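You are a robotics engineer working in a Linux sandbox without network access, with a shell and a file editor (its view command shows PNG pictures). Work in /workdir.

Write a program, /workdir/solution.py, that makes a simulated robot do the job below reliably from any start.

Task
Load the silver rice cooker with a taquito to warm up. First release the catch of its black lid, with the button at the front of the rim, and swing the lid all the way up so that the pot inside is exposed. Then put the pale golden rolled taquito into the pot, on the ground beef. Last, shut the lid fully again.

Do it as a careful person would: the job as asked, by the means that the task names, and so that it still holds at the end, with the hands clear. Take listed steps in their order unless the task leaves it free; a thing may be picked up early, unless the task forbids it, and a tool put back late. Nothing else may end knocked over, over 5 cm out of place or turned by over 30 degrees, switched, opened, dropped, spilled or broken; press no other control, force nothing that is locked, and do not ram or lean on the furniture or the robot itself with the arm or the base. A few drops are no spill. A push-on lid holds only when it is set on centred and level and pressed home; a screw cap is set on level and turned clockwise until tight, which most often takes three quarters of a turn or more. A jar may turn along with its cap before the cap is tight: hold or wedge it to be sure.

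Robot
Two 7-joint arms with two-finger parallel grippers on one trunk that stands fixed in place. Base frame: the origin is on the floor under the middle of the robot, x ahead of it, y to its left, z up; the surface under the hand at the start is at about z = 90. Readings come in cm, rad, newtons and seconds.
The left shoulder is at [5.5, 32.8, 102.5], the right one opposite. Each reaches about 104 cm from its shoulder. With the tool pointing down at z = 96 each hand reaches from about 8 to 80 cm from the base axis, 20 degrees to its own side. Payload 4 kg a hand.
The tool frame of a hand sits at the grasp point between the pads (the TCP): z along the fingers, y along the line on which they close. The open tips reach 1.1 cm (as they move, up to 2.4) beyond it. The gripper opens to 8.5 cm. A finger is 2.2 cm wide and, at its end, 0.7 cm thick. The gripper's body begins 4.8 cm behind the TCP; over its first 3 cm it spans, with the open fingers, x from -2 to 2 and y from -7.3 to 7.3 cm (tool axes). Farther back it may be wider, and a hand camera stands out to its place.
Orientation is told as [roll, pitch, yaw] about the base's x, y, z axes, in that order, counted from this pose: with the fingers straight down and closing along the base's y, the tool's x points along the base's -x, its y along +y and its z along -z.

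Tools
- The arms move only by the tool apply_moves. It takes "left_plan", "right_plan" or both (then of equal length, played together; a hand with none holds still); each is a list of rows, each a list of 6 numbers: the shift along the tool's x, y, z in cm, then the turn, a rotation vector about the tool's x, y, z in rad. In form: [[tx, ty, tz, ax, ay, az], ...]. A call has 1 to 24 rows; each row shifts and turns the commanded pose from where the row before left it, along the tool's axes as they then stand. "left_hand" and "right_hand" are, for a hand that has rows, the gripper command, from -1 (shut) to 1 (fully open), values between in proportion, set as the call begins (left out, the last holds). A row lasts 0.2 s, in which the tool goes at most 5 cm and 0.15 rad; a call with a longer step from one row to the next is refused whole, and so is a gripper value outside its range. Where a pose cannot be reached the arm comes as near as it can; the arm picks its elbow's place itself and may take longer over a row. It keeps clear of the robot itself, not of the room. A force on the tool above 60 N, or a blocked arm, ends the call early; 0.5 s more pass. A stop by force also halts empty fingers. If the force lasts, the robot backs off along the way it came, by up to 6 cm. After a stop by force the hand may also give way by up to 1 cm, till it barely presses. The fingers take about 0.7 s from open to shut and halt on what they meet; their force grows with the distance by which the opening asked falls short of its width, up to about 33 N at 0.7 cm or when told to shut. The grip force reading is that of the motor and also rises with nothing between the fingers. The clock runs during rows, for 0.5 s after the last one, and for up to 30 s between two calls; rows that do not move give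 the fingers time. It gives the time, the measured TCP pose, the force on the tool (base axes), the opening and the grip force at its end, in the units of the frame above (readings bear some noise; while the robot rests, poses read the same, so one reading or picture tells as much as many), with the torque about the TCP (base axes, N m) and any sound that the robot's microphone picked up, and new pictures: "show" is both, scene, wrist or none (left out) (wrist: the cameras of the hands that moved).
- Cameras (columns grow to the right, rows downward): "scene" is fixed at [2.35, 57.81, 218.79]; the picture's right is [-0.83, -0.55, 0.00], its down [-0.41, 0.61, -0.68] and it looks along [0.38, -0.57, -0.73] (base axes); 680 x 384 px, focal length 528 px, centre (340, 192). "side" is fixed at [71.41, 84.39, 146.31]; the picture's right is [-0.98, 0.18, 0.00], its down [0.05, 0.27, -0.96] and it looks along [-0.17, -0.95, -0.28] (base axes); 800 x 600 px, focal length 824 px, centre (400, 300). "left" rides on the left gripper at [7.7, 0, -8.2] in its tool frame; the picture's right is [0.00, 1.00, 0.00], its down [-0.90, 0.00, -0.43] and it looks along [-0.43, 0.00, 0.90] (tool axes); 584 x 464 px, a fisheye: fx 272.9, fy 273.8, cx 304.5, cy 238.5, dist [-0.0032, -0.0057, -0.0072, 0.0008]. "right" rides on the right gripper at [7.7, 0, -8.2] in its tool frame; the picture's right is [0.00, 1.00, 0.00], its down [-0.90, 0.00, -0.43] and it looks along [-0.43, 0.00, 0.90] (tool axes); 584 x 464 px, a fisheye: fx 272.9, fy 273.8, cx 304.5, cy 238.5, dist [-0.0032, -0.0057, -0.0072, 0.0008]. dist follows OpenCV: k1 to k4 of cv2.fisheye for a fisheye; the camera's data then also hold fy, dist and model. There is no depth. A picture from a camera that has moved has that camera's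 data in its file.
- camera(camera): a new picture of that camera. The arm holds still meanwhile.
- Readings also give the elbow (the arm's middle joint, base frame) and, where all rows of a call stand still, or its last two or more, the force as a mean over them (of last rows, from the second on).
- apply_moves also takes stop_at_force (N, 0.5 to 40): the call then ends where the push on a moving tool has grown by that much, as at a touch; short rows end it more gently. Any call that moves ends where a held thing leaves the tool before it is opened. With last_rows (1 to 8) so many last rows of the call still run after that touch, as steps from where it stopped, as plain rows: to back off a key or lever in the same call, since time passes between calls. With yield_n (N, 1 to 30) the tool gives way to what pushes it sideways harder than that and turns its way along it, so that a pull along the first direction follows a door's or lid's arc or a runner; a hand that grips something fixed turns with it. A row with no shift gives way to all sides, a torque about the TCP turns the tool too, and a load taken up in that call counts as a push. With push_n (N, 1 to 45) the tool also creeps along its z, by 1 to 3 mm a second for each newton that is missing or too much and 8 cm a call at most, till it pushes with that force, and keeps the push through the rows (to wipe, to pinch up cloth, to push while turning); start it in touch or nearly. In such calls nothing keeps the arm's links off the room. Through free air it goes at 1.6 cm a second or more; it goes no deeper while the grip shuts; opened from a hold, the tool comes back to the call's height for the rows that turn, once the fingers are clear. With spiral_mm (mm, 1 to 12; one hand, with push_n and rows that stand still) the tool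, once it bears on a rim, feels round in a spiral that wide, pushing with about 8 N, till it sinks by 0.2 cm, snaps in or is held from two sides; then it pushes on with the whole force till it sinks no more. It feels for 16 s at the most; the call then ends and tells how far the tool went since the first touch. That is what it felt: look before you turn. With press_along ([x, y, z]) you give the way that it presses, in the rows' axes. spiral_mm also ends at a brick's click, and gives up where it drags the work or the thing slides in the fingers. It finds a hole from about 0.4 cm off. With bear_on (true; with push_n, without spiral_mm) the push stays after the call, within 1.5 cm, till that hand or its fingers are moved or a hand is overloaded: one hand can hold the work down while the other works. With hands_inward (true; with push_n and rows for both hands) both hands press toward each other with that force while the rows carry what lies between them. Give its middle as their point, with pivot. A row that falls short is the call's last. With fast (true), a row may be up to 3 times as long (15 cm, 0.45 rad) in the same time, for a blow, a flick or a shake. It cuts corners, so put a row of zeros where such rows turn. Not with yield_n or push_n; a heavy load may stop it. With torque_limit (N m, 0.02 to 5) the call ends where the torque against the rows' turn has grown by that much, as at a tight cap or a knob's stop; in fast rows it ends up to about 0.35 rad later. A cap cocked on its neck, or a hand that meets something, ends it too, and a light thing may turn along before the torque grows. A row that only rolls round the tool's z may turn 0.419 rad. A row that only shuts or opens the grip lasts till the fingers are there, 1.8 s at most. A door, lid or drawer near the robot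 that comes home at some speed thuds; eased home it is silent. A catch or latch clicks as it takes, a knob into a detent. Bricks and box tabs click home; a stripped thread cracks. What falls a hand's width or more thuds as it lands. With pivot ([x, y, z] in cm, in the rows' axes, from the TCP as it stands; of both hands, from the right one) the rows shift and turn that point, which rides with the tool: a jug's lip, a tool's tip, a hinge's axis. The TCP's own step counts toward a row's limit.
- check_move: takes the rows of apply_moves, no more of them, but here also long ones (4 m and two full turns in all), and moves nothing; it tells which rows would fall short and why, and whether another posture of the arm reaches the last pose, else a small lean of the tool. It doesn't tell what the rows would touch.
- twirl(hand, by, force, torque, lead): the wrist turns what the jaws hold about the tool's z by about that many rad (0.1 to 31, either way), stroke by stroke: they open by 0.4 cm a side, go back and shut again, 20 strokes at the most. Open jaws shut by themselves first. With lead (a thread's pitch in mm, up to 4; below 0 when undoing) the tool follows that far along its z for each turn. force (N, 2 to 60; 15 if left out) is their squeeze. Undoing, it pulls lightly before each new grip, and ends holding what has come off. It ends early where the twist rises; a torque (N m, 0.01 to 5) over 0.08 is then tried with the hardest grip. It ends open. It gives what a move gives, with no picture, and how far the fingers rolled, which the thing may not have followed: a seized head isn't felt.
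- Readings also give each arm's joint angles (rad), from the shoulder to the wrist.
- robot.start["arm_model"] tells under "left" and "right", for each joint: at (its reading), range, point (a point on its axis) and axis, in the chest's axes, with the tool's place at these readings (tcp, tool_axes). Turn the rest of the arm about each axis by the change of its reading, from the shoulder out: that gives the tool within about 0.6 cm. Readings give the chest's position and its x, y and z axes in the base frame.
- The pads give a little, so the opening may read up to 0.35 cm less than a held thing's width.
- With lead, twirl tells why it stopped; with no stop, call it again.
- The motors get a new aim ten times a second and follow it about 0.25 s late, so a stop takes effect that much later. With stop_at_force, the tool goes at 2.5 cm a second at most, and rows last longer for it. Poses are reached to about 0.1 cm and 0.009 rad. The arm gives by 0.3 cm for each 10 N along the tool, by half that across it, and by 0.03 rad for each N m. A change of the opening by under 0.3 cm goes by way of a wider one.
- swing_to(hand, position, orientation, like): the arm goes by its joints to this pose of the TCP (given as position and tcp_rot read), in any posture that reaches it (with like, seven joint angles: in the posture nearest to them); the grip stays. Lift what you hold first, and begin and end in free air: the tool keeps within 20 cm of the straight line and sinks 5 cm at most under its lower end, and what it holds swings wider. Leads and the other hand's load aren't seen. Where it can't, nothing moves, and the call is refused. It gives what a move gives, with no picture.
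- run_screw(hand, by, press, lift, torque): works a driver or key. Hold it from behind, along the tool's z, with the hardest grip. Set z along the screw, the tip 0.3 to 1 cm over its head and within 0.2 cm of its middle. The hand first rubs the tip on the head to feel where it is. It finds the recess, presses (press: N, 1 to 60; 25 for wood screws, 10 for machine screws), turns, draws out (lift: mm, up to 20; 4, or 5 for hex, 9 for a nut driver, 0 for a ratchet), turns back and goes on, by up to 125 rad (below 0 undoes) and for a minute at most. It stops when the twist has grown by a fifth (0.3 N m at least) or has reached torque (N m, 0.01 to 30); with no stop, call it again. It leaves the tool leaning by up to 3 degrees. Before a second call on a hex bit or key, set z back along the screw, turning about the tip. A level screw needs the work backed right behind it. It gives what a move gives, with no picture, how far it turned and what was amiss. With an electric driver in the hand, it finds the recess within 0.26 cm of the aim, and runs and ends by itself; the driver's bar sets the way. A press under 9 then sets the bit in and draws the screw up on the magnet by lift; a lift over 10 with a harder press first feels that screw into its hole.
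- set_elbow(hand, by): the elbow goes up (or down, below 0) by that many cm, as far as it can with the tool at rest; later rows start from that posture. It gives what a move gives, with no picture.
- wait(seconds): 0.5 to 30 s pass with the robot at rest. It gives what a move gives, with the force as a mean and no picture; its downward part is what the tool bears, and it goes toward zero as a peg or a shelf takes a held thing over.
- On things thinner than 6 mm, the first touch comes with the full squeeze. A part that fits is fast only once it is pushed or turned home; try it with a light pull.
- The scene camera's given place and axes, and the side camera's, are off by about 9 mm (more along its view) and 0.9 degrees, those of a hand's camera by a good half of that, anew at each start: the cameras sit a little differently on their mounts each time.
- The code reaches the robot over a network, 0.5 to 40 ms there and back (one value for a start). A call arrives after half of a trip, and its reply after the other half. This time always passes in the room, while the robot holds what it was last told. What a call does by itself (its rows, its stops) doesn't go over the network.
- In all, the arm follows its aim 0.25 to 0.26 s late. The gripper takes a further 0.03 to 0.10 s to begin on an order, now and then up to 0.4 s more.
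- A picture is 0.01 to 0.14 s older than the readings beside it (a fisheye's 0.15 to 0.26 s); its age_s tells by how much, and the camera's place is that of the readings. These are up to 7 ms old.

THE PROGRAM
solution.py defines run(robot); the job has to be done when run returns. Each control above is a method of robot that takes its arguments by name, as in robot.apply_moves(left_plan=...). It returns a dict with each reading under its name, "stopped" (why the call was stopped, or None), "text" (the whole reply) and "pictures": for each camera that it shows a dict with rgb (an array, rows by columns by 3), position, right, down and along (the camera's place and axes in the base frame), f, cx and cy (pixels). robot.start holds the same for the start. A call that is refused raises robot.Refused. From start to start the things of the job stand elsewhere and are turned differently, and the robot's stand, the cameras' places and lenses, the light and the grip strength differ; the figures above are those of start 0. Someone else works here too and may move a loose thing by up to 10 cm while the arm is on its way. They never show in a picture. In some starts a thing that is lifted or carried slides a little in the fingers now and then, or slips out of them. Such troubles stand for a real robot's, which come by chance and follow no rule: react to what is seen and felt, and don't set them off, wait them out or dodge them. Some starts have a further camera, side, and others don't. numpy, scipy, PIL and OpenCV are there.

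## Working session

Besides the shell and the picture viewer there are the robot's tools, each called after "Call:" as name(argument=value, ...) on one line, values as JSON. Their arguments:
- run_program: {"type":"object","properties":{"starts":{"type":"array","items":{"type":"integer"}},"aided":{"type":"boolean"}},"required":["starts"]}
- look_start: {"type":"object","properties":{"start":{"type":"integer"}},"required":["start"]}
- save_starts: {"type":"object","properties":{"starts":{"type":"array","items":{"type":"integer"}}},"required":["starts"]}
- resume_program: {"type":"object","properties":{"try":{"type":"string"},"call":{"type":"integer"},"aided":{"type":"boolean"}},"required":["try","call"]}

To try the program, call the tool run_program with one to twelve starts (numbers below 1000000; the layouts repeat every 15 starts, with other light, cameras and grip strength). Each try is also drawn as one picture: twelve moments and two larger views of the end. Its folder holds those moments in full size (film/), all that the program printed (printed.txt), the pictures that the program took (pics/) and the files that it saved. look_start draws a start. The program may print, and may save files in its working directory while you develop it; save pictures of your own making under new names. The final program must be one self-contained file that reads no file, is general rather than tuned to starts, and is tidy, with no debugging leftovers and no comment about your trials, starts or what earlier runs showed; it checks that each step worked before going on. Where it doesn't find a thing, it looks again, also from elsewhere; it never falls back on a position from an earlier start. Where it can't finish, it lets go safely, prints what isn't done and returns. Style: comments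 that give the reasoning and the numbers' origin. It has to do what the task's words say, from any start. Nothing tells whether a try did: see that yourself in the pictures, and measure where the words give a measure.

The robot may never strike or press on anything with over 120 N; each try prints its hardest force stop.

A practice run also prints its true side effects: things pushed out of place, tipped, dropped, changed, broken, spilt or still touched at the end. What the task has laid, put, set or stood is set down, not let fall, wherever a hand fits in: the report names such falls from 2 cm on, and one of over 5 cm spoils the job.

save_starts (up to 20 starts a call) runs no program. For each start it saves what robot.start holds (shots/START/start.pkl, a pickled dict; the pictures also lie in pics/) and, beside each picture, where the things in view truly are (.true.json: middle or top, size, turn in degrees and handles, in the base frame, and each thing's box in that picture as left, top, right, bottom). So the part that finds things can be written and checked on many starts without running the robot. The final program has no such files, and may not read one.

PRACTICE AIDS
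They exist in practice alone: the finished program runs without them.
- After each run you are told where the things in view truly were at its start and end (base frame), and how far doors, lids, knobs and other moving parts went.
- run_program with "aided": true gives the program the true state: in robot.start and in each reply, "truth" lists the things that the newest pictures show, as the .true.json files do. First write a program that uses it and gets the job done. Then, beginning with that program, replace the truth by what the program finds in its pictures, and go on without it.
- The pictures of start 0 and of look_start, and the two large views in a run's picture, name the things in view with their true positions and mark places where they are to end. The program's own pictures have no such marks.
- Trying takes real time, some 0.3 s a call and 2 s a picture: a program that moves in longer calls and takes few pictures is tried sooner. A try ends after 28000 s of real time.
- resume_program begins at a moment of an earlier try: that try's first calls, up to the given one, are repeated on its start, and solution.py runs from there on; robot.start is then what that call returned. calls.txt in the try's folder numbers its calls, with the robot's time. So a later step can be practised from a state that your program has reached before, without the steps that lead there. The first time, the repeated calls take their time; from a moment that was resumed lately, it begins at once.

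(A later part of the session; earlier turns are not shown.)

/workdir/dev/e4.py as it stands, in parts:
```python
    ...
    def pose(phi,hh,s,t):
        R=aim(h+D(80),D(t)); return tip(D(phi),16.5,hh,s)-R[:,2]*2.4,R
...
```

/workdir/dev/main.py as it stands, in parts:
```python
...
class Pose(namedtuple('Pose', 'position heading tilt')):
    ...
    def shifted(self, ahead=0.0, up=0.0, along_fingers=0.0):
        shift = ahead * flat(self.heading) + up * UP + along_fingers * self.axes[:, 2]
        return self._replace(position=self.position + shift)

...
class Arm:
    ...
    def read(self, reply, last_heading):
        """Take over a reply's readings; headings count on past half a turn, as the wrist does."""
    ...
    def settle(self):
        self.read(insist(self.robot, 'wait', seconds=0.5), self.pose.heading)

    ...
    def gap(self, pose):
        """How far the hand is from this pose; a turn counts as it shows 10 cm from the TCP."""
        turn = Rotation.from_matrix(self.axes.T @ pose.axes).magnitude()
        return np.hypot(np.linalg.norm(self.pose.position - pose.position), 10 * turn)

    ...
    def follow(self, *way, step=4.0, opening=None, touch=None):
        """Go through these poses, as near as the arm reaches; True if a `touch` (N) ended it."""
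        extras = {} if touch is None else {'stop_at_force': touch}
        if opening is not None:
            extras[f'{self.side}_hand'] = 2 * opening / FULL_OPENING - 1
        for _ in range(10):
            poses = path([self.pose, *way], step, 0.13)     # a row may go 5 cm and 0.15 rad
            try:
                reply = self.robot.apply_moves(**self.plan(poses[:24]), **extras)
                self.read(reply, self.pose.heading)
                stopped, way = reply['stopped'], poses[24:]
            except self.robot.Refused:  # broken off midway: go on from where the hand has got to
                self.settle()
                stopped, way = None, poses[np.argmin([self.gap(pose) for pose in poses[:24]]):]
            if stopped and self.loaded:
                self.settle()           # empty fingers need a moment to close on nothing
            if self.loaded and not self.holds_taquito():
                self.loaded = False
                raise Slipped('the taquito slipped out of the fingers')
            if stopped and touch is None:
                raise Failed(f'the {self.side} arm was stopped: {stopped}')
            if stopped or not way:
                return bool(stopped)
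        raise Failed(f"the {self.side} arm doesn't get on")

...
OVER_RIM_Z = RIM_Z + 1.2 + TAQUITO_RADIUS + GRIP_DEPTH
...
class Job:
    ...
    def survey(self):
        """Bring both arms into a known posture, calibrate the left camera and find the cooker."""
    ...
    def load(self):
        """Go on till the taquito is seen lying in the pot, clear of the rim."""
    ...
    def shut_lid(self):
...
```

View /workdir/runs/028_start534/film.png

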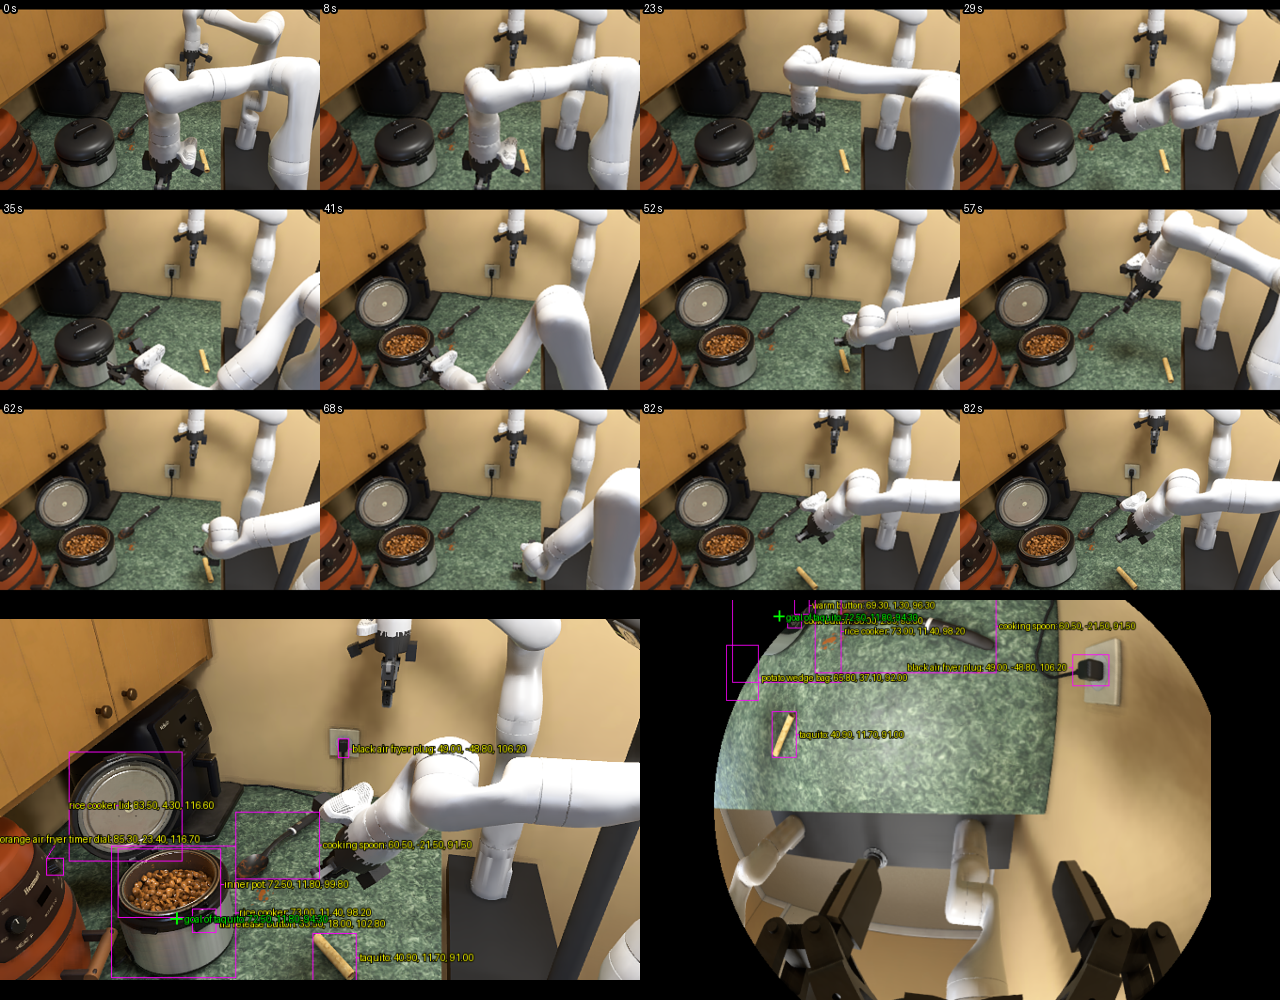

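View /workdir/runs/028_start323/film.png

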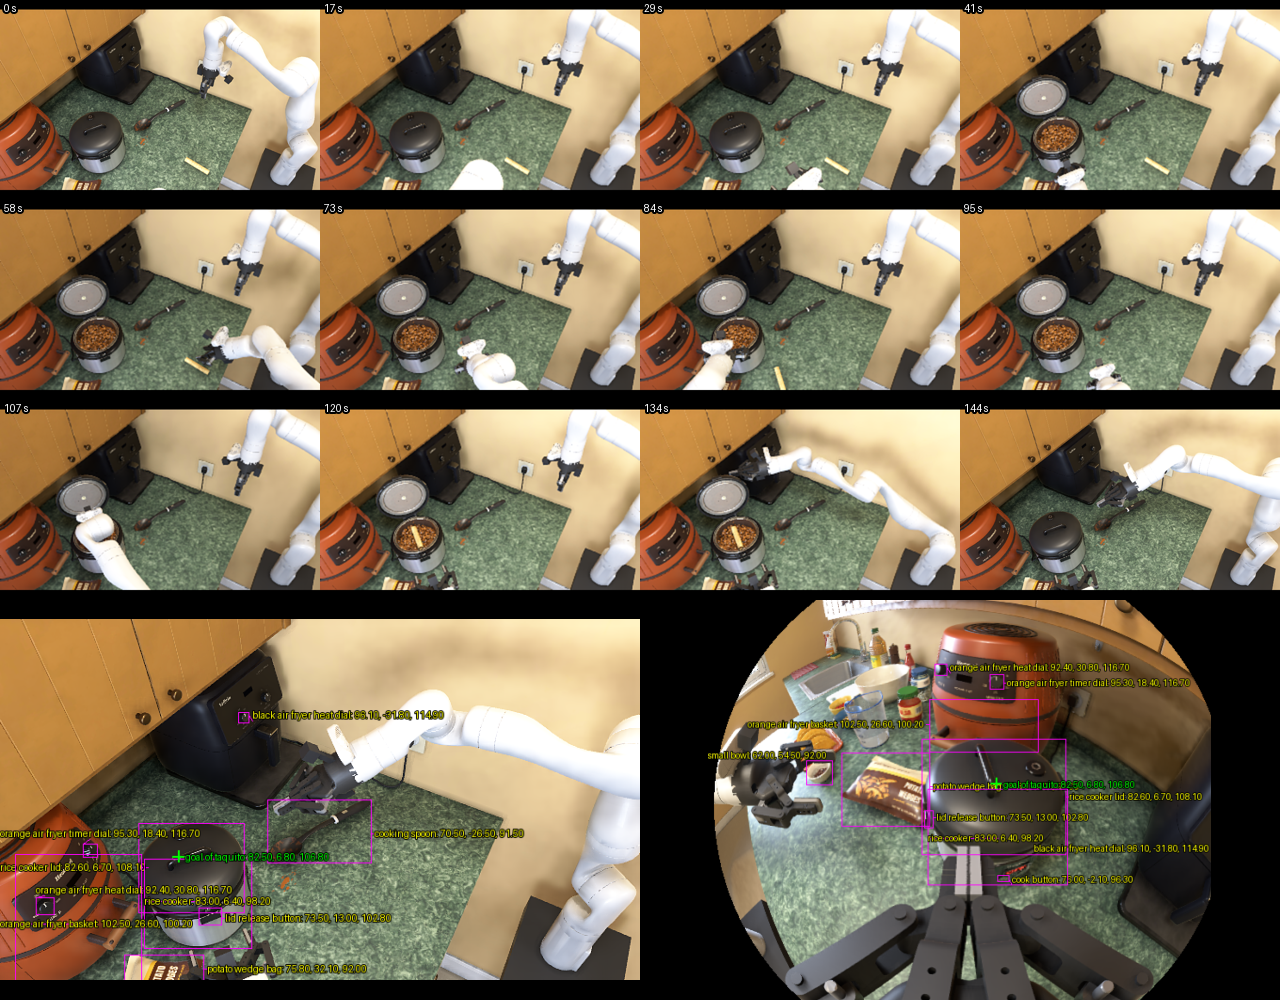

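```bash
cd /workdir; ls -la dev; cat dev/*.sh 2>/dev/null; for f in dev/logger*.py dev/log*.py dev/tail*.py; do [ -f $f ] && { echo "== $f"; cat $f; }; done; grep -l "slipped" runs/*/printed.txt | tr '\n' ' '
```

```text
total 388
drwxr-xr-x 2 agent agent  4096 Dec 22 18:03 .
drwxr-xr-x 8 agent agent  4096 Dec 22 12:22 ..
-rw-r--r-- 1 agent agent  6395 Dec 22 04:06 aided1.py
-rw-r--r-- 1 agent agent  6327 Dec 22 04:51 aided2.py
-rwxr-xr-x 1 agent agent   141 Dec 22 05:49 build.sh
-rw-r--r-- 1 agent agent  2490 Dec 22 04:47 cal.py
-rw-r--r-- 1 agent agent  2243 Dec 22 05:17 cal2.py
-rw-r--r-- 1 agent agent   760 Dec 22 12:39 cyc.py
-rw-r--r-- 1 agent agent   934 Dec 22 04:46 data.py
-rw-r--r-- 1 agent agent   728 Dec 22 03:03 e1.py
-rw-r--r-- 1 agent agent   891 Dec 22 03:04 e2.py
-rw-r--r-- 1 agent agent  1336 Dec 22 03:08 e3.py
-rw-r--r-- 1 agent agent  3610 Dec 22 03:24 e4.py
-rw-r--r-- 1 agent agent  6871 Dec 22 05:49 ed1.py
-rw-r--r-- 1 agent agent  6359 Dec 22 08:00 ed2.py
-rw-r--r-- 1 agent agent 11024 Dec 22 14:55 ed3.py
-rw-r--r-- 1 agent agent  1147 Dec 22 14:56 ed4.py
-rw-r--r-- 1 agent agent  5431 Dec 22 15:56 ed5.py
-rw-r--r-- 1 agent agent  1820 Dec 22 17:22 ed6.py
-rw-r--r-- 1 agent agent  2396 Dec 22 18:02 ed7.py
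-rw-r--r-- 1 agent agent  1558 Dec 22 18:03 ed8.py
-rw-r--r-- 1 agent agent  1492 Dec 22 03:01 geo.py
-rw-r--r-- 1 agent agent   800 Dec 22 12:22 head_arc.py
-rw-r--r-- 1 agent agent  1396 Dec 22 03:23 kin.py
-rw-r--r-- 1 agent agent   265 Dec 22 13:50 layouts.py
-rw-r--r-- 1 agent agent  2290 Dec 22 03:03 lib.py
-rw-r--r-- 1 agent agent 44502 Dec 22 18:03 main.py
-rw-r--r-- 1 agent agent 42626 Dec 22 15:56 main_v1.py
-rw-r--r-- 1 agent agent   546 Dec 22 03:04 mont.py
-rw-r--r-- 1 agent agent   650 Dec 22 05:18 mounts.pkl
-rw-r--r-- 1 agent agent   930 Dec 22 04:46 p1.py
-rw-r--r-- 1 agent agent   619 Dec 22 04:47 p2.py
-rw-r--r-- 1 agent agent  1852 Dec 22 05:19 p3.py
-rw-r--r-- 1 agent agent  1266 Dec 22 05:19 p4.py
-rw-r--r-- 1 agent agent   609 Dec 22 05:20 p5.py
-rw-r--r-- 1 agent agent  1056 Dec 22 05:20 p6.py
-rw-r--r-- 1 agent agent  2108 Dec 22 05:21 p7.py
-rw-r--r-- 1 agent agent 15461 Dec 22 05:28 part1.py
-rw-r--r-- 1 agent agent  1395 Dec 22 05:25 q1.py
-rw-r--r-- 1 agent agent  1111 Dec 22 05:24 q2.py
-rw-r--r-- 1 agent agent   879 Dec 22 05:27 q3.py
-rw-r--r-- 1 agent agent   330 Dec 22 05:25 q4.py
-rw-r--r-- 1 agent agent  1247 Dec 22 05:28 q5.py
-rw-r--r-- 1 agent agent   260 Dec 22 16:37 r1.py
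-rwxr-xr-x 1 agent agent   237 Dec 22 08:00 rep.sh
-rw-r--r-- 1 agent agent  2632 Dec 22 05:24 setups.pkl
-rw-r--r-- 1 agent agent   699 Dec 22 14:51 sink.py
-rw-r--r-- 1 agent agent   806 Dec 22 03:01 t1.py
-rw-r--r-- 1 agent agent   772 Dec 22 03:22 t2.py
-rw-r--r-- 1 agent agent   850 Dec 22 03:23 t3.py
-rw-r--r-- 1 agent agent   829 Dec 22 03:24 t4.py
-rw-r--r-- 1 agent agent  1878 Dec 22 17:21 t5.py
-rw-r--r-- 1 agent agent  1732 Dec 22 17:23 t6.py
-rw-r--r-- 1 agent agent  1094 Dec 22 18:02 t7.py
-rw-r--r-- 1 agent agent   733 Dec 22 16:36 tab2.py
-rw-r--r-- 1 agent agent   515 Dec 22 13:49 v1.py
-rw-r--r-- 1 agent agent  1019 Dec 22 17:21 v2.py
-rw-r--r-- 1 agent agent   669 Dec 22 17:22 v3.py
-rw-r--r-- 1 agent agent   805 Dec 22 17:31 v4.py
-rw-r--r-- 1 agent agent  2206 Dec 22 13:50 wrap.py
-rw-r--r-- 1 agent agent  1791 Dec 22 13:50 x1.py
-rw-r--r-- 1 agent agent  1771 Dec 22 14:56 x2.py
-rw-r--r-- 1 agent agent   265 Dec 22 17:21 x2lay.py
-rw-r--r-- 1 agent agent  1788 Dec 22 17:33 x3.py
-rw-r--r-- 1 agent agent   793 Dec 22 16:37 y0.py
-rw-r--r-- 1 agent agent   439 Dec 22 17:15 y1.py
-rw-r--r-- 1 agent agent  1166 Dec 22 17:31 y2.py
#!/bin/bash
cd /workdir
{ cat dev/main.py; cat dev/wrap.py; [ -n "$1" ] && cat "$1"; true; } > solution.py
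python3 -m py_compile solution.py
#!/bin/bash
# rep.sh RUN : notable log lines
for d in /workdir/runs/$1_start*; do echo "== $(basename $d)"; grep -E "REFUSED|INJ|thud|check [^e]|find_taquito None|front_end|find_cooker None|fit_mount None" $d/log.txt | cut -c1-200; done
runs/011_start4/printed.txt runs/018_start12/printed.txt runs/018_start8/printed.txt runs/019_start1/printed.txt runs/019_start2/printed.txt runs/019_start3/printed.txt runs/019_start5/printed.txt runs/019_start6/printed.txt runs/020_start107/printed.txt runs/026_start200/printed.txt runs/026_start201/printed.txt runs/026_start212/printed.txt runs/028_start323/printed.txt runs/028_start534/printed.txt 
```

```bash
cd /workdir; cat dev/wrap.py; echo ======; cat dev/x3.py; echo ======; cat dev/r1.py; echo =====; for r in 011_start4 018_start12 018_start8 020_start107; do echo "== $r"; grep -n -B2 -A3 "left the tool" runs/$r/log.txt | cut -c1-260; done; echo; cat runs/028_start323/calls.txt | sed -n 50,72p
```

```text
# ===== development wrapper (not part of the final program) =====
import time as _tm, pickle as _pk, traceback as _tb
_WALL=[];_PRE=[];_LOG=[];_DUMP=[];_J=[]
def _log(*a): _LOG.append(' '.join(str(np.round(x,2)) if isinstance(x,(float,np.ndarray)) else str(x) for x in a))
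class _Spy:
    def __init__(s,r): s._r=r; s.start=r.start; s.Refused=r.Refused; s.truth=None
    def __getattr__(s,k):
        f=getattr(s._r,k)
        def g(**kw):
            if _PRE: _PRE[0](s._r,k,kw)
            t0=_tm.time()
            try: r=f(**kw)
            except s.Refused as e: _log('REFUSED',k,e,'wall',round(_tm.time()-t0)); raise
            if 'clock' in r: _WALL.append((k[0],r['clock'],round(_tm.time()-t0,1)))
            if k=='camera':
                L=_J[0].left; _DUMP.append(dict(tag=str(len(_DUMP)),pic=r['pictures']['left'],truth=r.get('truth'),p=L.pose.position,R=L.axes,opening=L.opening))
                t=[x for x in r.get('truth') or [] if x['name']=='taquito']
                _log('pic',len(_DUMP)-1,L.pose.position,np.degrees(L.pose.heading),*([t[0]['centre'],t[0]['yaw'],'tilt',t[0]['tilt']] if t else []))
            elif k=='check_move': _log('check',r['text'][:300].replace('\n',' | '))
            else:
                ex=[l for l in r['text'].split('\n') if not l.startswith(('left','right','chest','clock'))]
                sd='right' if 'right_plan' in kw else 'left'
                if ex or r['stopped']: _log('  ',k,r['clock'],r[sd+'_position'],r[sd+'_wrist_force'],r[sd+'_opening'],(r['stopped'] or '')[:70],[e for e in ex if 'stopped' not in e])
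            return r
        return g
def _trace(name):
    f=globals()[name]
    def g(*a,**k):
        r=f(*a,**k); _log(' ',name,*(r if isinstance(r,tuple) else [r])); return r
    globals()[name]=g
for _n in('fit_mount','find_cooker','lid_angle','pot_in_sight','find_taquito','front_end'): _trace(_n)
_init=Job.__init__
def _i(s,r): _init(s,r); _J[:]=[s]
Job.__init__=_i
_run=run
def run(robot):
    try: _run(_Spy(robot))
    finally:
        open('wall.txt','w').write(repr(_WALL)); open('log.txt','w').write('\n'.join(_LOG)+'\n'); _pk.dump(dict(views=_DUMP,mount=_J[0].mount,counter=_J[0].counter),open('dump.pkl','wb'))
======
_LAY={0: (37.0, -26.6), 1: (30.9, -1.4), 2: (42.1, 10.3), 3: (43.0, 17.0), 4: (35.5, 2.9), 5: (39.7, 5.4), 6: (50.8, 15.2), 7: (54.3, 15.5), 8: (41.7, -8.8), 9: (27.1, -0.4), 10: (54.8, 5.7), 11: (51.7, 3.3), 12: (37.1, 11.7), 13: (39.5, -12.6), 14: (42.6, -11.7)}
def _layout(s):
    t=[x for x in s.robot.start['truth'] if x['name']=='taquito'][0]['centre']
    return min(_LAY,key=lambda n:np.hypot(_LAY[n][0]-t[0],_LAY[n][1]-t[1]))
_done=set()
def _once(s,key,table):
    n=_layout(s)
    if n in table and key not in _done: _done.add(key); _log('INJ',key,n,table[n]); return table[n]
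def _drop(s):
    r=s.robot; r.apply_moves(left_plan=[[0]*6]*3,left_hand=0.0); r.apply_moves(left_plan=[[0]*6]*3,left_hand=2*1.2/8.5-1)
_go=Arm.go
def _go2(a,*way,**k):
    s=_J[0]
    if a.loaded and s.maybe_in_pot:
        r=_once(s,'drop',{6:-6.5,5:-4.5,2:-3.5})
        if r==99: raise Failed('injected')
        if r is not None:
            end=way[-1]; d=a.pose.position-end.position; L=np.linalg.norm(d)
            _go(a,end._replace(position=end.position+d/L*(-r-1.8)*1.05)); _drop(s)
    return _go(a,*way,**k)
Arm.go=_go2
_hover=Job.hover
def _hover2(s,t,g):
    g=_hover(s,t,g)
    o=g is not None and _once(s,'miss',{10:(-3,0),4:(3,0),13:(0,2.7)})
    if o: g=g._replace(position=g.position+o[0]*flat(g.heading)+o[1]*flat(g.heading+np.pi/2))
    return g
Job.hover=_hover2

_carry=Job.carry_to_pot
def _carry2(s):
    to=_once(s,'relocate',{9:(24,8),7:(63.5,5)})
    if to:
        for h in ([105,120,90,135] if to[0]<40 else [-20]):
            p=Pose(np.array([*to,s.picked_at.position[2]]),rad(h),CARRY_TILT)
            if s.left.can_follow([p.shifted(up=6),p]):
                s.picked_at=p; s.put_back(); raise Slipped('relocated')
    return _carry(s)
Job.carry_to_pot=_carry2
======
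import sys; sys.path.insert(0,'/workdir/dev')
import pickle, numpy as np, main
D=pickle.load(open('/workdir/runs/020_start116/dump.pkl','rb'))
v=main.View(D['views'][16]['pic'],D['mount'],D['counter'])
print(repr(tuple(float(x) for x in main.find_cooker(v))))
=====
== 011_start4
22-  find_taquito [35.53  2.85 90.95] 2.65 1.0
23-   apply_moves 59.4 [34.97, 3.48, 92.31] [-1.3, -0.2, 2.0] 5.05 stopped in row 9 (left hand): the force on the tool changed by as much []
24:   apply_moves 65.3 [50.04, 3.5, 110.88] [-0.3, -0.2, 0.4] 1.17 stopped in row 5 (left hand): the held thing left the tool; the comman ['heard: thud']
25-pic 10 [ 39.95   4.73 121.93] -19.98 [40.8, 3.1, 90.9] 150.0
26-  find_taquito [40.85  3.15 90.95] 2.63 0.99
27-check every row is in reach
== 018_start12
26-  front_end 3.1
27-  find_cooker 72.45 11.95 -0.56
28:   apply_moves 62.9 [45.0, 13.64, 110.51] [-0.2, -0.4, -0.1] 1.13 stopped in row 1 (left hand): the held thing left the tool; the comman []
29-pic 11 [ 40.06   4.94 122.03] -20.02 [45.8, 13.3, 90.9] -28.0 tilt 0
30-  find_taquito [45.67 13.41 90.95] 2.65 0.97
31-check every row is in reach
== 018_start8
22-  find_taquito [41.53 -8.77 90.95] 3.04 1.0
23-   apply_moves 62.3 [40.83, -8.7, 92.33] [-0.9, 0.0, 0.6] 5.03 stopped in row 9 (left hand): the force on the tool changed by as much []
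24:   apply_moves 68.0 [53.42, 7.34, 109.57] [0.1, 0.1, -1.2] 1.15 stopped in row 7 (left hand): the held thing left the tool; the comman ['heard: thud']
25-pic 10 [ 40.25   5.03 121.95] -19.97 [49.5, 0.8, 90.9] -11.0 tilt 0
26-  find_taquito [49.41  0.83 90.95] 2.95 1.0
27-check every row is in reach
== 020_start107
29-check every row is in reach
30-   apply_moves 70.6 [41.34, 18.29, 92.32] [-0.9, -0.3, 1.6] 5.08 stopped in row 9 (left hand): the force on the tool changed by as much []
31:   apply_moves 76.8 [49.86, 8.51, 110.03] [0.0, -0.1, 0.3] 1.14 stopped in row 7 (left hand): the held thing left the tool; the comman ['heard: thud']
32-pic 13 [ 42.02  12.01 117.94] 25.12
33-  find_taquito [47.28 12.04 90.95] 2.71 1.0
34-check every row is in reach

50 79.6 s wait
51 79.6 s camera
52 81.0 s apply_moves
53 82.1 s wait
54 82.1 s camera
55 84.0 s apply_moves
56 85.0 s wait
57 85.1 s camera
58 87.8 s apply_moves
59 88.8 s wait
60 88.8 s camera
61 90.1 s check_move
62 92.1 s apply_moves
63 93.1 s wait
64 93.2 s camera
65 94.2 s apply_moves
66 95.2 s wait
67 95.2 s camera
68 95.3 s check_move
69 96.2 s apply_moves
70 98.7 s apply_moves
71 99.5 s apply_moves
72 101.5 s apply_moves
```

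```bash
cd /workdir; cp solution.py dev/main_v2.py; cat > solution.py <<'EOF'
def run(robot):
    print(robot.start['text'][:1500])
    print('stopped:', robot.start['stopped'])
    for k in range(3):
        r = robot.apply_moves(left_plan=[[0, 0, -1.0, 0, 0, 0]] * 2)
        print(k, 'stopped:', r['stopped'], 'opening', r['left_opening'], r['left_position'])
EOF
```

```text
(no output)
```

Call:
resume_program(try="028_start534", call=56)

```text
start 534: the program ran to its end; ended at 77 s after 3 calls; force stops 0; side effects: none; picture: runs/029_start534/film.png
truly, at the start (base frame, cm): rice cooker lid middle [72.6, 11.7, 108.1], turned to 1.2 degrees (shut 0.0, open 91.0); taquito middle [27.1, -0.4, 90.9], turned 106.0 degrees; black air fryer plug middle [49.0, -48.8, 106.2], turned -180.0 degrees; cooking spoon middle [60.5, -21.5, 91.5], turned 68.0 degrees; lid release button middle [63.5, 18.0, 102.8], slid to -0.0 (shut 0.0, open 0.4); potato wedge bag middle [65.8, 37.1, 92.0]; small bowl middle [52.0, 59.5, 92.0], turned -90.0 degrees; packet drawer middle [39.6, -28.9, 74.2], slid to 0.0 (shut 0.0, open 34.0); linen drawer middle [39.6, 13.4, 74.2], slid to 0.0 (shut 0.0, open 34.0); utensil drawer middle [39.6, 55.6, 74.2], slid to 0.0 (shut 0.0, open 34.0); rice cooker middle [73.0, 11.4, 98.2], turned -124.0 degrees
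truly, at the end (base frame, cm): rice cooker lid middle [83.5, 4.3, 116.6], turned to 91.0 degrees (shut 0.0, open 91.0); taquito middle [40.9, 11.7, 91.0], turned 137.0 degrees; inner pot middle [72.5, 11.8, 99.8], turned -124.0 degrees; lid release button middle [63.5, 18.0, 102.8], slid to -0.0 (shut 0.0, open 0.4); black air fryer plug middle [49.0, -48.8, 106.2], turned -180.0 degrees; cook button middle [66.0, 2.9, 96.3], slid to -0.0 (shut 0.0, open 0.2); warm button middle [69.3, 1.3, 96.3], slid to -0.0 (shut 0.0, open 0.2); rice cooker middle [73.0, 11.4, 98.2], turned -124.0 degrees; potato wedge bag middle [65.8, 37.1, 92.0]; cooking spoon middle [60.5, -21.5, 91.5], turned 68.0 degrees; linen drawer middle [39.6, 13.4, 74.2], slid to 0.0 (shut 0.0, open 34.0); orange air fryer timer dial middle [85.3, 23.4, 116.7], turned to 0.0 degrees (shut 0.0, open 240.0); orange air fryer heat dial middle [82.4, 35.8, 116.7], turned to 0.0 degrees (shut 0.0, open 240.0)
truly, parts that move: rice cooker lid turns from 0 (shut) to 91 (open) degrees: 1.2 at the start, 1.2 to 91 on the way, 91 at the end; lid release button slides from 0 (shut) to 4 (open) mm: -0 at the start, -0 to 3.1 on the way, -0 at the end; packet drawer slides from 0 (shut) to 340 (open) mm: 0 at the start, 0 to 0 on the way, 0 at the end; linen drawer slides from 0 (shut) to 340 (open) mm: 0 at the start, 0 to 0 on the way, 0 at the end; utensil drawer slides from 0 (shut) to 340 (open) mm: 0 at the start, 0 to 0 on the way, 0 at the end; cook button slides from 0 (shut) to 2 (open) mm: -0 at the start, -0 to -0 on the way, -0 at the end; warm button slides from 0 (shut) to 2 (open) mm: -0 at the start, -0 to -0 on the way, -0 at the end; orange air fryer timer dial turns from 0 (shut) to 240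 (open) degrees: 0 at the start, 0 to 0 on the way, 0 at the end
clock: 74.0
left_position: [45.1, 13.75, 110.22]
left_tcp_rot: [0.011, 0.663, 2.553]
left_wrist_force: [-0.7, -0.1, 0.9]
left_torque: [-0.01, -0.04, -0.01]
left_opening: 1.1
left_grip_force: 0.1
left_joint angles: [-0.288, -0.126, -0.539, 1.988, -0.445, 0.67, 0.592]
left_elbow: [0.27, 32.11, 144.24]
right_position: [36.28, -32.9, 122.0]
right_tcp_rot: [-0.002, 0.002, -3.14]
right_wrist_force: [-1.5, -0.2, -0.8]
right_torque: [0.0, 0.01, 0.03]
right_opening: 8.51
right_grip_force: 0.2
right_joint angles: [-0.319, 0.009, -0.319, 1.293, 0.002, 1.84, 0.002]
right_elbow: [6.11, -33.71, 144.43]
left joints allow a turn about the tool's z of: [2.618, -4.363]
chest position: [-0.01, 0.02, 102.48]
chest axes: [[1.0, 0.0, 0.0], [0.0, 1.0, 0.0], [0.0, 0.0, 1.0]]
stopped: None
0 stopped: stopped in row 1 (left hand): the held thing left the tool; the commanded pose is now the measured one opening 1.2 [45.02, 13.76, 110.26]
1 stopped: None opening 1.2 [44.04, 14.44, 111.82]
2 stopped: None opening 1.2 [42.95, 15.09, 113.37]
```

```bash
cd /workdir; cp dev/main.py solution.py; ls runs | tail -2
```

```text
028_start754
029_start534
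```

```bash
cd /workdir; python3 - <<'EOF'
p='dev/main.py'; s=open(p).read()
old='''                stopped, way = reply['stopped'], poses[24:]
            except self.robot.Refused:  # broken off midway: go on from where the hand has got to
                self.settle()
                stopped, way = None, poses[np.argmin([self.gap(pose) for pose in poses[:24]]):]
            if stopped and self.loaded:
                self.settle()           # empty fingers need a moment to close on nothing
'''
new='''                stopped, way = reply['stopped'], poses[24:]
                # A loss while the arm rests stops the next move instead, so the opening decides.
                broken_off = 'left the tool' in (stopped or '')
            except self.robot.Refused:
                broken_off = True
            if broken_off or (stopped and self.loaded):
                self.settle()           # empty fingers need a moment to close on nothing
            if broken_off:              # go on from where the hand has got to
                stopped, way = None, poses[np.argmin([self.gap(pose) for pose in poses[:24]]):]
'''
assert s.count(old)==1
open(p,'w').write(s.replace(old,new))
EOF
cp dev/main.py solution.py; python3 -m py_compile solution.py && diff dev/main_v2.py solution.py
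```

```text
467,470c467,471
<             except self.robot.Refused:  # broken off midway: go on from where the hand has got to
<                 self.settle()
<                 stopped, way = None, poses[np.argmin([self.gap(pose) for pose in poses[:24]]):]
<             if stopped and self.loaded:
---
>                 # A loss while the arm rests stops the next move instead, so the opening decides.
>                 broken_off = 'left the tool' in (stopped or '')
>             except self.robot.Refused:
>                 broken_off = True
>             if broken_off or (stopped and self.loaded):
471a473,474
>             if broken_off:              # go on from where the hand has got to
>                 stopped, way = None, poses[np.argmin([self.gap(pose) for pose in poses[:24]]):]
```

Call:
run_program(starts=[534], aided=false)

```text
start 534: the program ran to its end; ended at 101 s after 69 calls; force stops 0; side effects: none; picture: runs/030_start534/film.png
truly, at the start (base frame, cm): rice cooker lid middle [72.6, 11.7, 108.1], turned to 1.2 degrees (shut 0.0, open 91.0); taquito middle [27.1, -0.4, 90.9], turned 106.0 degrees; black air fryer plug middle [49.0, -48.8, 106.2], turned -180.0 degrees; cooking spoon middle [60.5, -21.5, 91.5], turned 68.0 degrees; lid release button middle [63.5, 18.0, 102.8], slid to -0.0 (shut 0.0, open 0.4); potato wedge bag middle [65.8, 37.1, 92.0]; small bowl middle [52.0, 59.5, 92.0], turned -90.0 degrees; packet drawer middle [39.6, -28.9, 74.2], slid to 0.0 (shut 0.0, open 34.0); linen drawer middle [39.6, 13.4, 74.2], slid to 0.0 (shut 0.0, open 34.0); utensil drawer middle [39.6, 55.6, 74.2], slid to 0.0 (shut 0.0, open 34.0); rice cooker middle [73.0, 11.4, 98.2], turned -124.0 degrees
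truly, at the end (base frame, cm): rice cooker lid middle [72.6, 11.7, 108.1], turned to 1.2 degrees (shut 0.0, open 91.0); taquito middle [72.2, 11.6, 103.5], turned 146.0 degrees; lid release button middle [63.5, 18.0, 102.8], slid to -0.0 (shut 0.0, open 0.4); potato wedge bag middle [65.8, 37.1, 92.0]; cook button middle [66.0, 2.9, 96.3], slid to -0.0 (shut 0.0, open 0.2); rice cooker middle [73.0, 11.4, 98.2], turned -124.0 degrees; orange air fryer heat dial middle [82.4, 35.8, 116.7], turned to 0.0 degrees (shut 0.0, open 240.0); orange air fryer timer dial middle [85.3, 23.4, 116.7], turned to 0.0 degrees (shut 0.0, open 240.0); orange air fryer basket middle [92.5, 31.6, 100.2], turned -77.0 degrees; small bowl middle [52.0, 59.5, 92.0], turned -90.0 degrees; cooking spoon middle [60.5, -21.5, 91.5], turned 68.0 degrees; black air fryer heat dial middle [86.1, -26.8, 114.9], turned to 0.0 degrees (shut 0.0, open 240.0); linen drawer middle [39.6, 13.4, 74.2], slid to 0.0 (shut 0.0, open 34.0)
truly, parts that move: rice cooker lid turns from 0 (shut) to 91 (open) degrees: 1.2 at the start, -0 to 91 on the way, 1.2 at the end; lid release button slides from 0 (shut) to 4 (open) mm: -0 at the start, -0 to 3.1 on the way, -0 at the end; packet drawer slides from 0 (shut) to 340 (open) mm: 0 at the start, 0 to 0 on the way, 0 at the end; linen drawer slides from 0 (shut) to 340 (open) mm: 0 at the start, 0 to 0 on the way, 0 at the end; utensil drawer slides from 0 (shut) to 340 (open) mm: 0 at the start, 0 to 0 on the way, 0 at the end; cook button slides from 0 (shut) to 2 (open) mm: -0 at the start, -0 to -0 on the way, -0 at the end; warm button slides from 0 (shut) to 2 (open) mm: -0 at the start, -0 to -0 on the way, -0 at the end; orange air fryer timer dial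 turns from 0 (shut) to 240 (open) degrees: 0 at the start, 0 to 0 on the way, 0 at the end
Done: the taquito was laid on the beef and the lid is shut.
```

```bash
cd /workdir; d=$(ls -d runs/*_start534 | tail -1); echo $d; sed -n 52,66p $d/calls.txt
```

```text
runs/030_start534
52 73.1 s wait
53 73.1 s camera
54 75.0 s apply_moves
55 76.0 s wait
56 76.0 s camera
57 77.6 s apply_moves
58 85.0 s swing_to
59 85.7 s apply_moves
60 86.7 s wait
61 86.7 s camera
62 88.5 s apply_moves
63 92.0 s apply_moves
64 95.3 s apply_moves
65 97.4 s apply_moves
66 99.0 s apply_moves
```

```bash
cd /workdir; cat > dev/z1.py <<'EOF'


def run(robot):
    job = Job(robot)
    real = robot.apply_moves
    class Spy:
        start, Refused = robot.start, robot.Refused
        def __getattr__(s, k): return getattr(robot, k)
        def apply_moves(s, **kw):
            r = real(**kw)
            if r['stopped']: print('  stop at', r['clock'], r['stopped'][:70])
            return r
    job = Job(Spy())
    job.left.follow(job.left.pose.shifted(up=max(0, OVER_RIM_Z - job.left.pose.position[2])))
    print('recovery move went through')
    job.left.follow(job.left.pose.shifted(up=10))
    job.survey(); job.load(); job.shut_lid()
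    print('finished', job.laid_unseen, job.right.heard_thud)
EOF
cat dev/main.py dev/z1.py > solution.py
```

```text
(no output)
```

Call:
resume_program(try="028_start534", call=56)

```text
start 534: the program ran to its end; ended at 153 s after 64 calls; force stops 0; side effects: none; picture: runs/031_start534/film.png
truly, at the start (base frame, cm): rice cooker lid middle [72.6, 11.7, 108.1], turned to 1.2 degrees (shut 0.0, open 91.0); taquito middle [27.1, -0.4, 90.9], turned 106.0 degrees; black air fryer plug middle [49.0, -48.8, 106.2], turned -180.0 degrees; cooking spoon middle [60.5, -21.5, 91.5], turned 68.0 degrees; lid release button middle [63.5, 18.0, 102.8], slid to -0.0 (shut 0.0, open 0.4); potato wedge bag middle [65.8, 37.1, 92.0]; small bowl middle [52.0, 59.5, 92.0], turned -90.0 degrees; packet drawer middle [39.6, -28.9, 74.2], slid to 0.0 (shut 0.0, open 34.0); linen drawer middle [39.6, 13.4, 74.2], slid to 0.0 (shut 0.0, open 34.0); utensil drawer middle [39.6, 55.6, 74.2], slid to 0.0 (shut 0.0, open 34.0); rice cooker middle [73.0, 11.4, 98.2], turned -124.0 degrees
truly, at the end (base frame, cm): rice cooker lid middle [72.6, 11.7, 108.1], turned to 1.2 degrees (shut 0.0, open 91.0); taquito middle [72.6, 12.2, 103.5], turned 148.0 degrees; inner pot middle [72.5, 11.8, 99.8], turned -124.0 degrees; lid release button middle [63.5, 18.0, 102.8], slid to -0.0 (shut 0.0, open 0.4); potato wedge bag middle [65.8, 37.1, 92.0]; cook button middle [66.0, 2.9, 96.3], slid to -0.0 (shut 0.0, open 0.2); rice cooker middle [73.0, 11.4, 98.2], turned -124.0 degrees; orange air fryer heat dial middle [82.4, 35.8, 116.7], turned to 0.0 degrees (shut 0.0, open 240.0); orange air fryer timer dial middle [85.3, 23.4, 116.7], turned to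 0.0 degrees (shut 0.0, open 240.0); orange air fryer basket middle [92.5, 31.6, 100.2], turned -77.0 degrees; small bowl middle [52.0, 59.5, 92.0], turned -90.0 degrees; cooking spoon middle [60.5, -21.5, 91.5], turned 68.0 degrees; black air fryer heat dial middle [86.1, -26.8, 114.9], turned to 0.0 degrees (shut 0.0, open 240.0); linen drawer middle [39.6, 13.4, 74.2], slid to 0.0 (shut 0.0, open 34.0)
truly, parts that move: rice cooker lid turns from 0 (shut) to 91 (open) degrees: 1.2 at the start, -0 to 91 on the way, 1.2 at the end; lid release button slides from 0 (shut) to 4 (open) mm: -0 at the start, -0 to -0 on the way, -0 at the end; packet drawer slides from 0 (shut) to 340 (open) mm: 0 at the start, 0 to 0 on the way, 0 at the end; linen drawer slides from 0 (shut) to 340 (open) mm: 0 at the start, 0 to 0 on the way, 0 at the end; utensil drawer slides from 0 (shut) to 340 (open) mm: 0 at the start, 0 to 0 on the way, 0 at the end; cook button slides from 0 (shut) to 2 (open) mm: -0 at the start, -0 to -0 on the way, -0 at the end; warm button slides from 0 (shut) to 2 (open) mm: -0 at the start, -0 to -0 on the way, -0 at the end; orange air fryer timer dial turns from 0 (shut) to 240 (open) degrees: 0 at the start, 0 to 0 on the way, 0 at the end
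recovery move went through
  stop at 110.1 stopped in row 10 (left hand): the force on the tool changed by as muc
  stop at 149.4 stopped in row 7 (right hand): the force on the tool changed by as muc
finished False False
```

```bash
cd /workdir; cp dev/main.py solution.py
```

```text
(no output)
```

```bash
cd /workdir; python3 - <<'EOF'
src=open('dev/main.py').read()
open('solution.py','w').write('SRC = '+repr(src)+'''

def run(robot):
    first = [robot.apply_moves(left_plan=[[0, 0, -1.0, 0, 0, 0]] * 2)]
    ns = {}
    exec(SRC, ns)
    class Spy:
        start, Refused = robot.start, robot.Refused
        def __getattr__(s, k): return getattr(robot, k)
        def apply_moves(s, **kw):
            r = first.pop() if first else robot.apply_moves(**kw)
            print('  move', r['clock'], r['left_position'], r['stopped'])
            return r
    job = ns['Job'](Spy())
    goal = job.left.pose.shifted(up=10)
    print('returned', job.left.follow(goal), 'gap to goal', round(job.left.gap(goal), 2))
''')
EOF
```

```text
(no output)
```

Call:
resume_program(try="028_start534", call=56)

```text
start 534: the program ran to its end; ended at 77 s after 3 calls; force stops 0; side effects: none; picture: runs/032_start534/film.png
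truly, at the start (base frame, cm): rice cooker lid middle [72.6, 11.7, 108.1], turned to 1.2 degrees (shut 0.0, open 91.0); taquito middle [27.1, -0.4, 90.9], turned 106.0 degrees; black air fryer plug middle [49.0, -48.8, 106.2], turned -180.0 degrees; cooking spoon middle [60.5, -21.5, 91.5], turned 68.0 degrees; lid release button middle [63.5, 18.0, 102.8], slid to -0.0 (shut 0.0, open 0.4); potato wedge bag middle [65.8, 37.1, 92.0]; small bowl middle [52.0, 59.5, 92.0], turned -90.0 degrees; packet drawer middle [39.6, -28.9, 74.2], slid to 0.0 (shut 0.0, open 34.0); linen drawer middle [39.6, 13.4, 74.2], slid to 0.0 (shut 0.0, open 34.0); utensil drawer middle [39.6, 55.6, 74.2], slid to 0.0 (shut 0.0, open 34.0); rice cooker middle [73.0, 11.4, 98.2], turned -124.0 degrees
truly, at the end (base frame, cm): rice cooker lid middle [83.5, 4.3, 116.6], turned to 91.0 degrees (shut 0.0, open 91.0); taquito middle [42.0, 11.9, 90.9], turned 138.0 degrees; inner pot middle [72.5, 11.8, 99.8], turned -124.0 degrees; black air fryer plug middle [49.0, -48.8, 106.2], turned -180.0 degrees; lid release button middle [63.5, 18.0, 102.8], slid to -0.0 (shut 0.0, open 0.4); cook button middle [66.0, 2.9, 96.3], slid to -0.0 (shut 0.0, open 0.2); warm button middle [69.3, 1.3, 96.3], slid to -0.0 (shut 0.0, open 0.2); rice cooker middle [73.0, 11.4, 98.2], turned -124.0 degrees; cooking spoon middle [60.5, -21.5, 91.5], turned 68.0 degrees; orange air fryer timer dial middle [85.3, 23.4, 116.7], turned to 0.0 degrees (shut 0.0, open 240.0); potato wedge bag middle [65.8, 37.1, 92.0]; orange air fryer heat dial middle [82.4, 35.8, 116.7], turned to 0.0 degrees (shut 0.0, open 240.0)
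truly, parts that move: rice cooker lid turns from 0 (shut) to 91 (open) degrees: 1.2 at the start, 1.2 to 91 on the way, 91 at the end; lid release button slides from 0 (shut) to 4 (open) mm: -0 at the start, -0 to -0 on the way, -0 at the end; packet drawer slides from 0 (shut) to 340 (open) mm: 0 at the start, 0 to 0 on the way, 0 at the end; linen drawer slides from 0 (shut) to 340 (open) mm: 0 at the start, 0 to 0 on the way, 0 at the end; utensil drawer slides from 0 (shut) to 340 (open) mm: 0 at the start, 0 to 0 on the way, 0 at the end; cook button slides from 0 (shut) to 2 (open) mm: -0 at the start, -0 to -0 on the way, -0 at the end; warm button slides from 0 (shut) to 2 (open) mm: -0 at the start, -0 to -0 on the way, -0 at the end; orange air fryer timer dial turns from 0 (shut) to 240 (open) degrees: 0 at the start, 0 to 0 on the way, 0 at the end
  move 74.7 [45.07, 13.71, 110.29] stopped in row 1 (left hand): the held thing left the tool; the commanded pose is now the measured one
  move 77.1 [45.06, 13.72, 120.31] None
returned False gap to goal 0.1
```

```bash
cd /workdir; cp dev/main.py solution.py
```

```text
(no output)
```

```bash
cd /workdir; cmp dev/main.py solution.py && echo same
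```

```text
same
```

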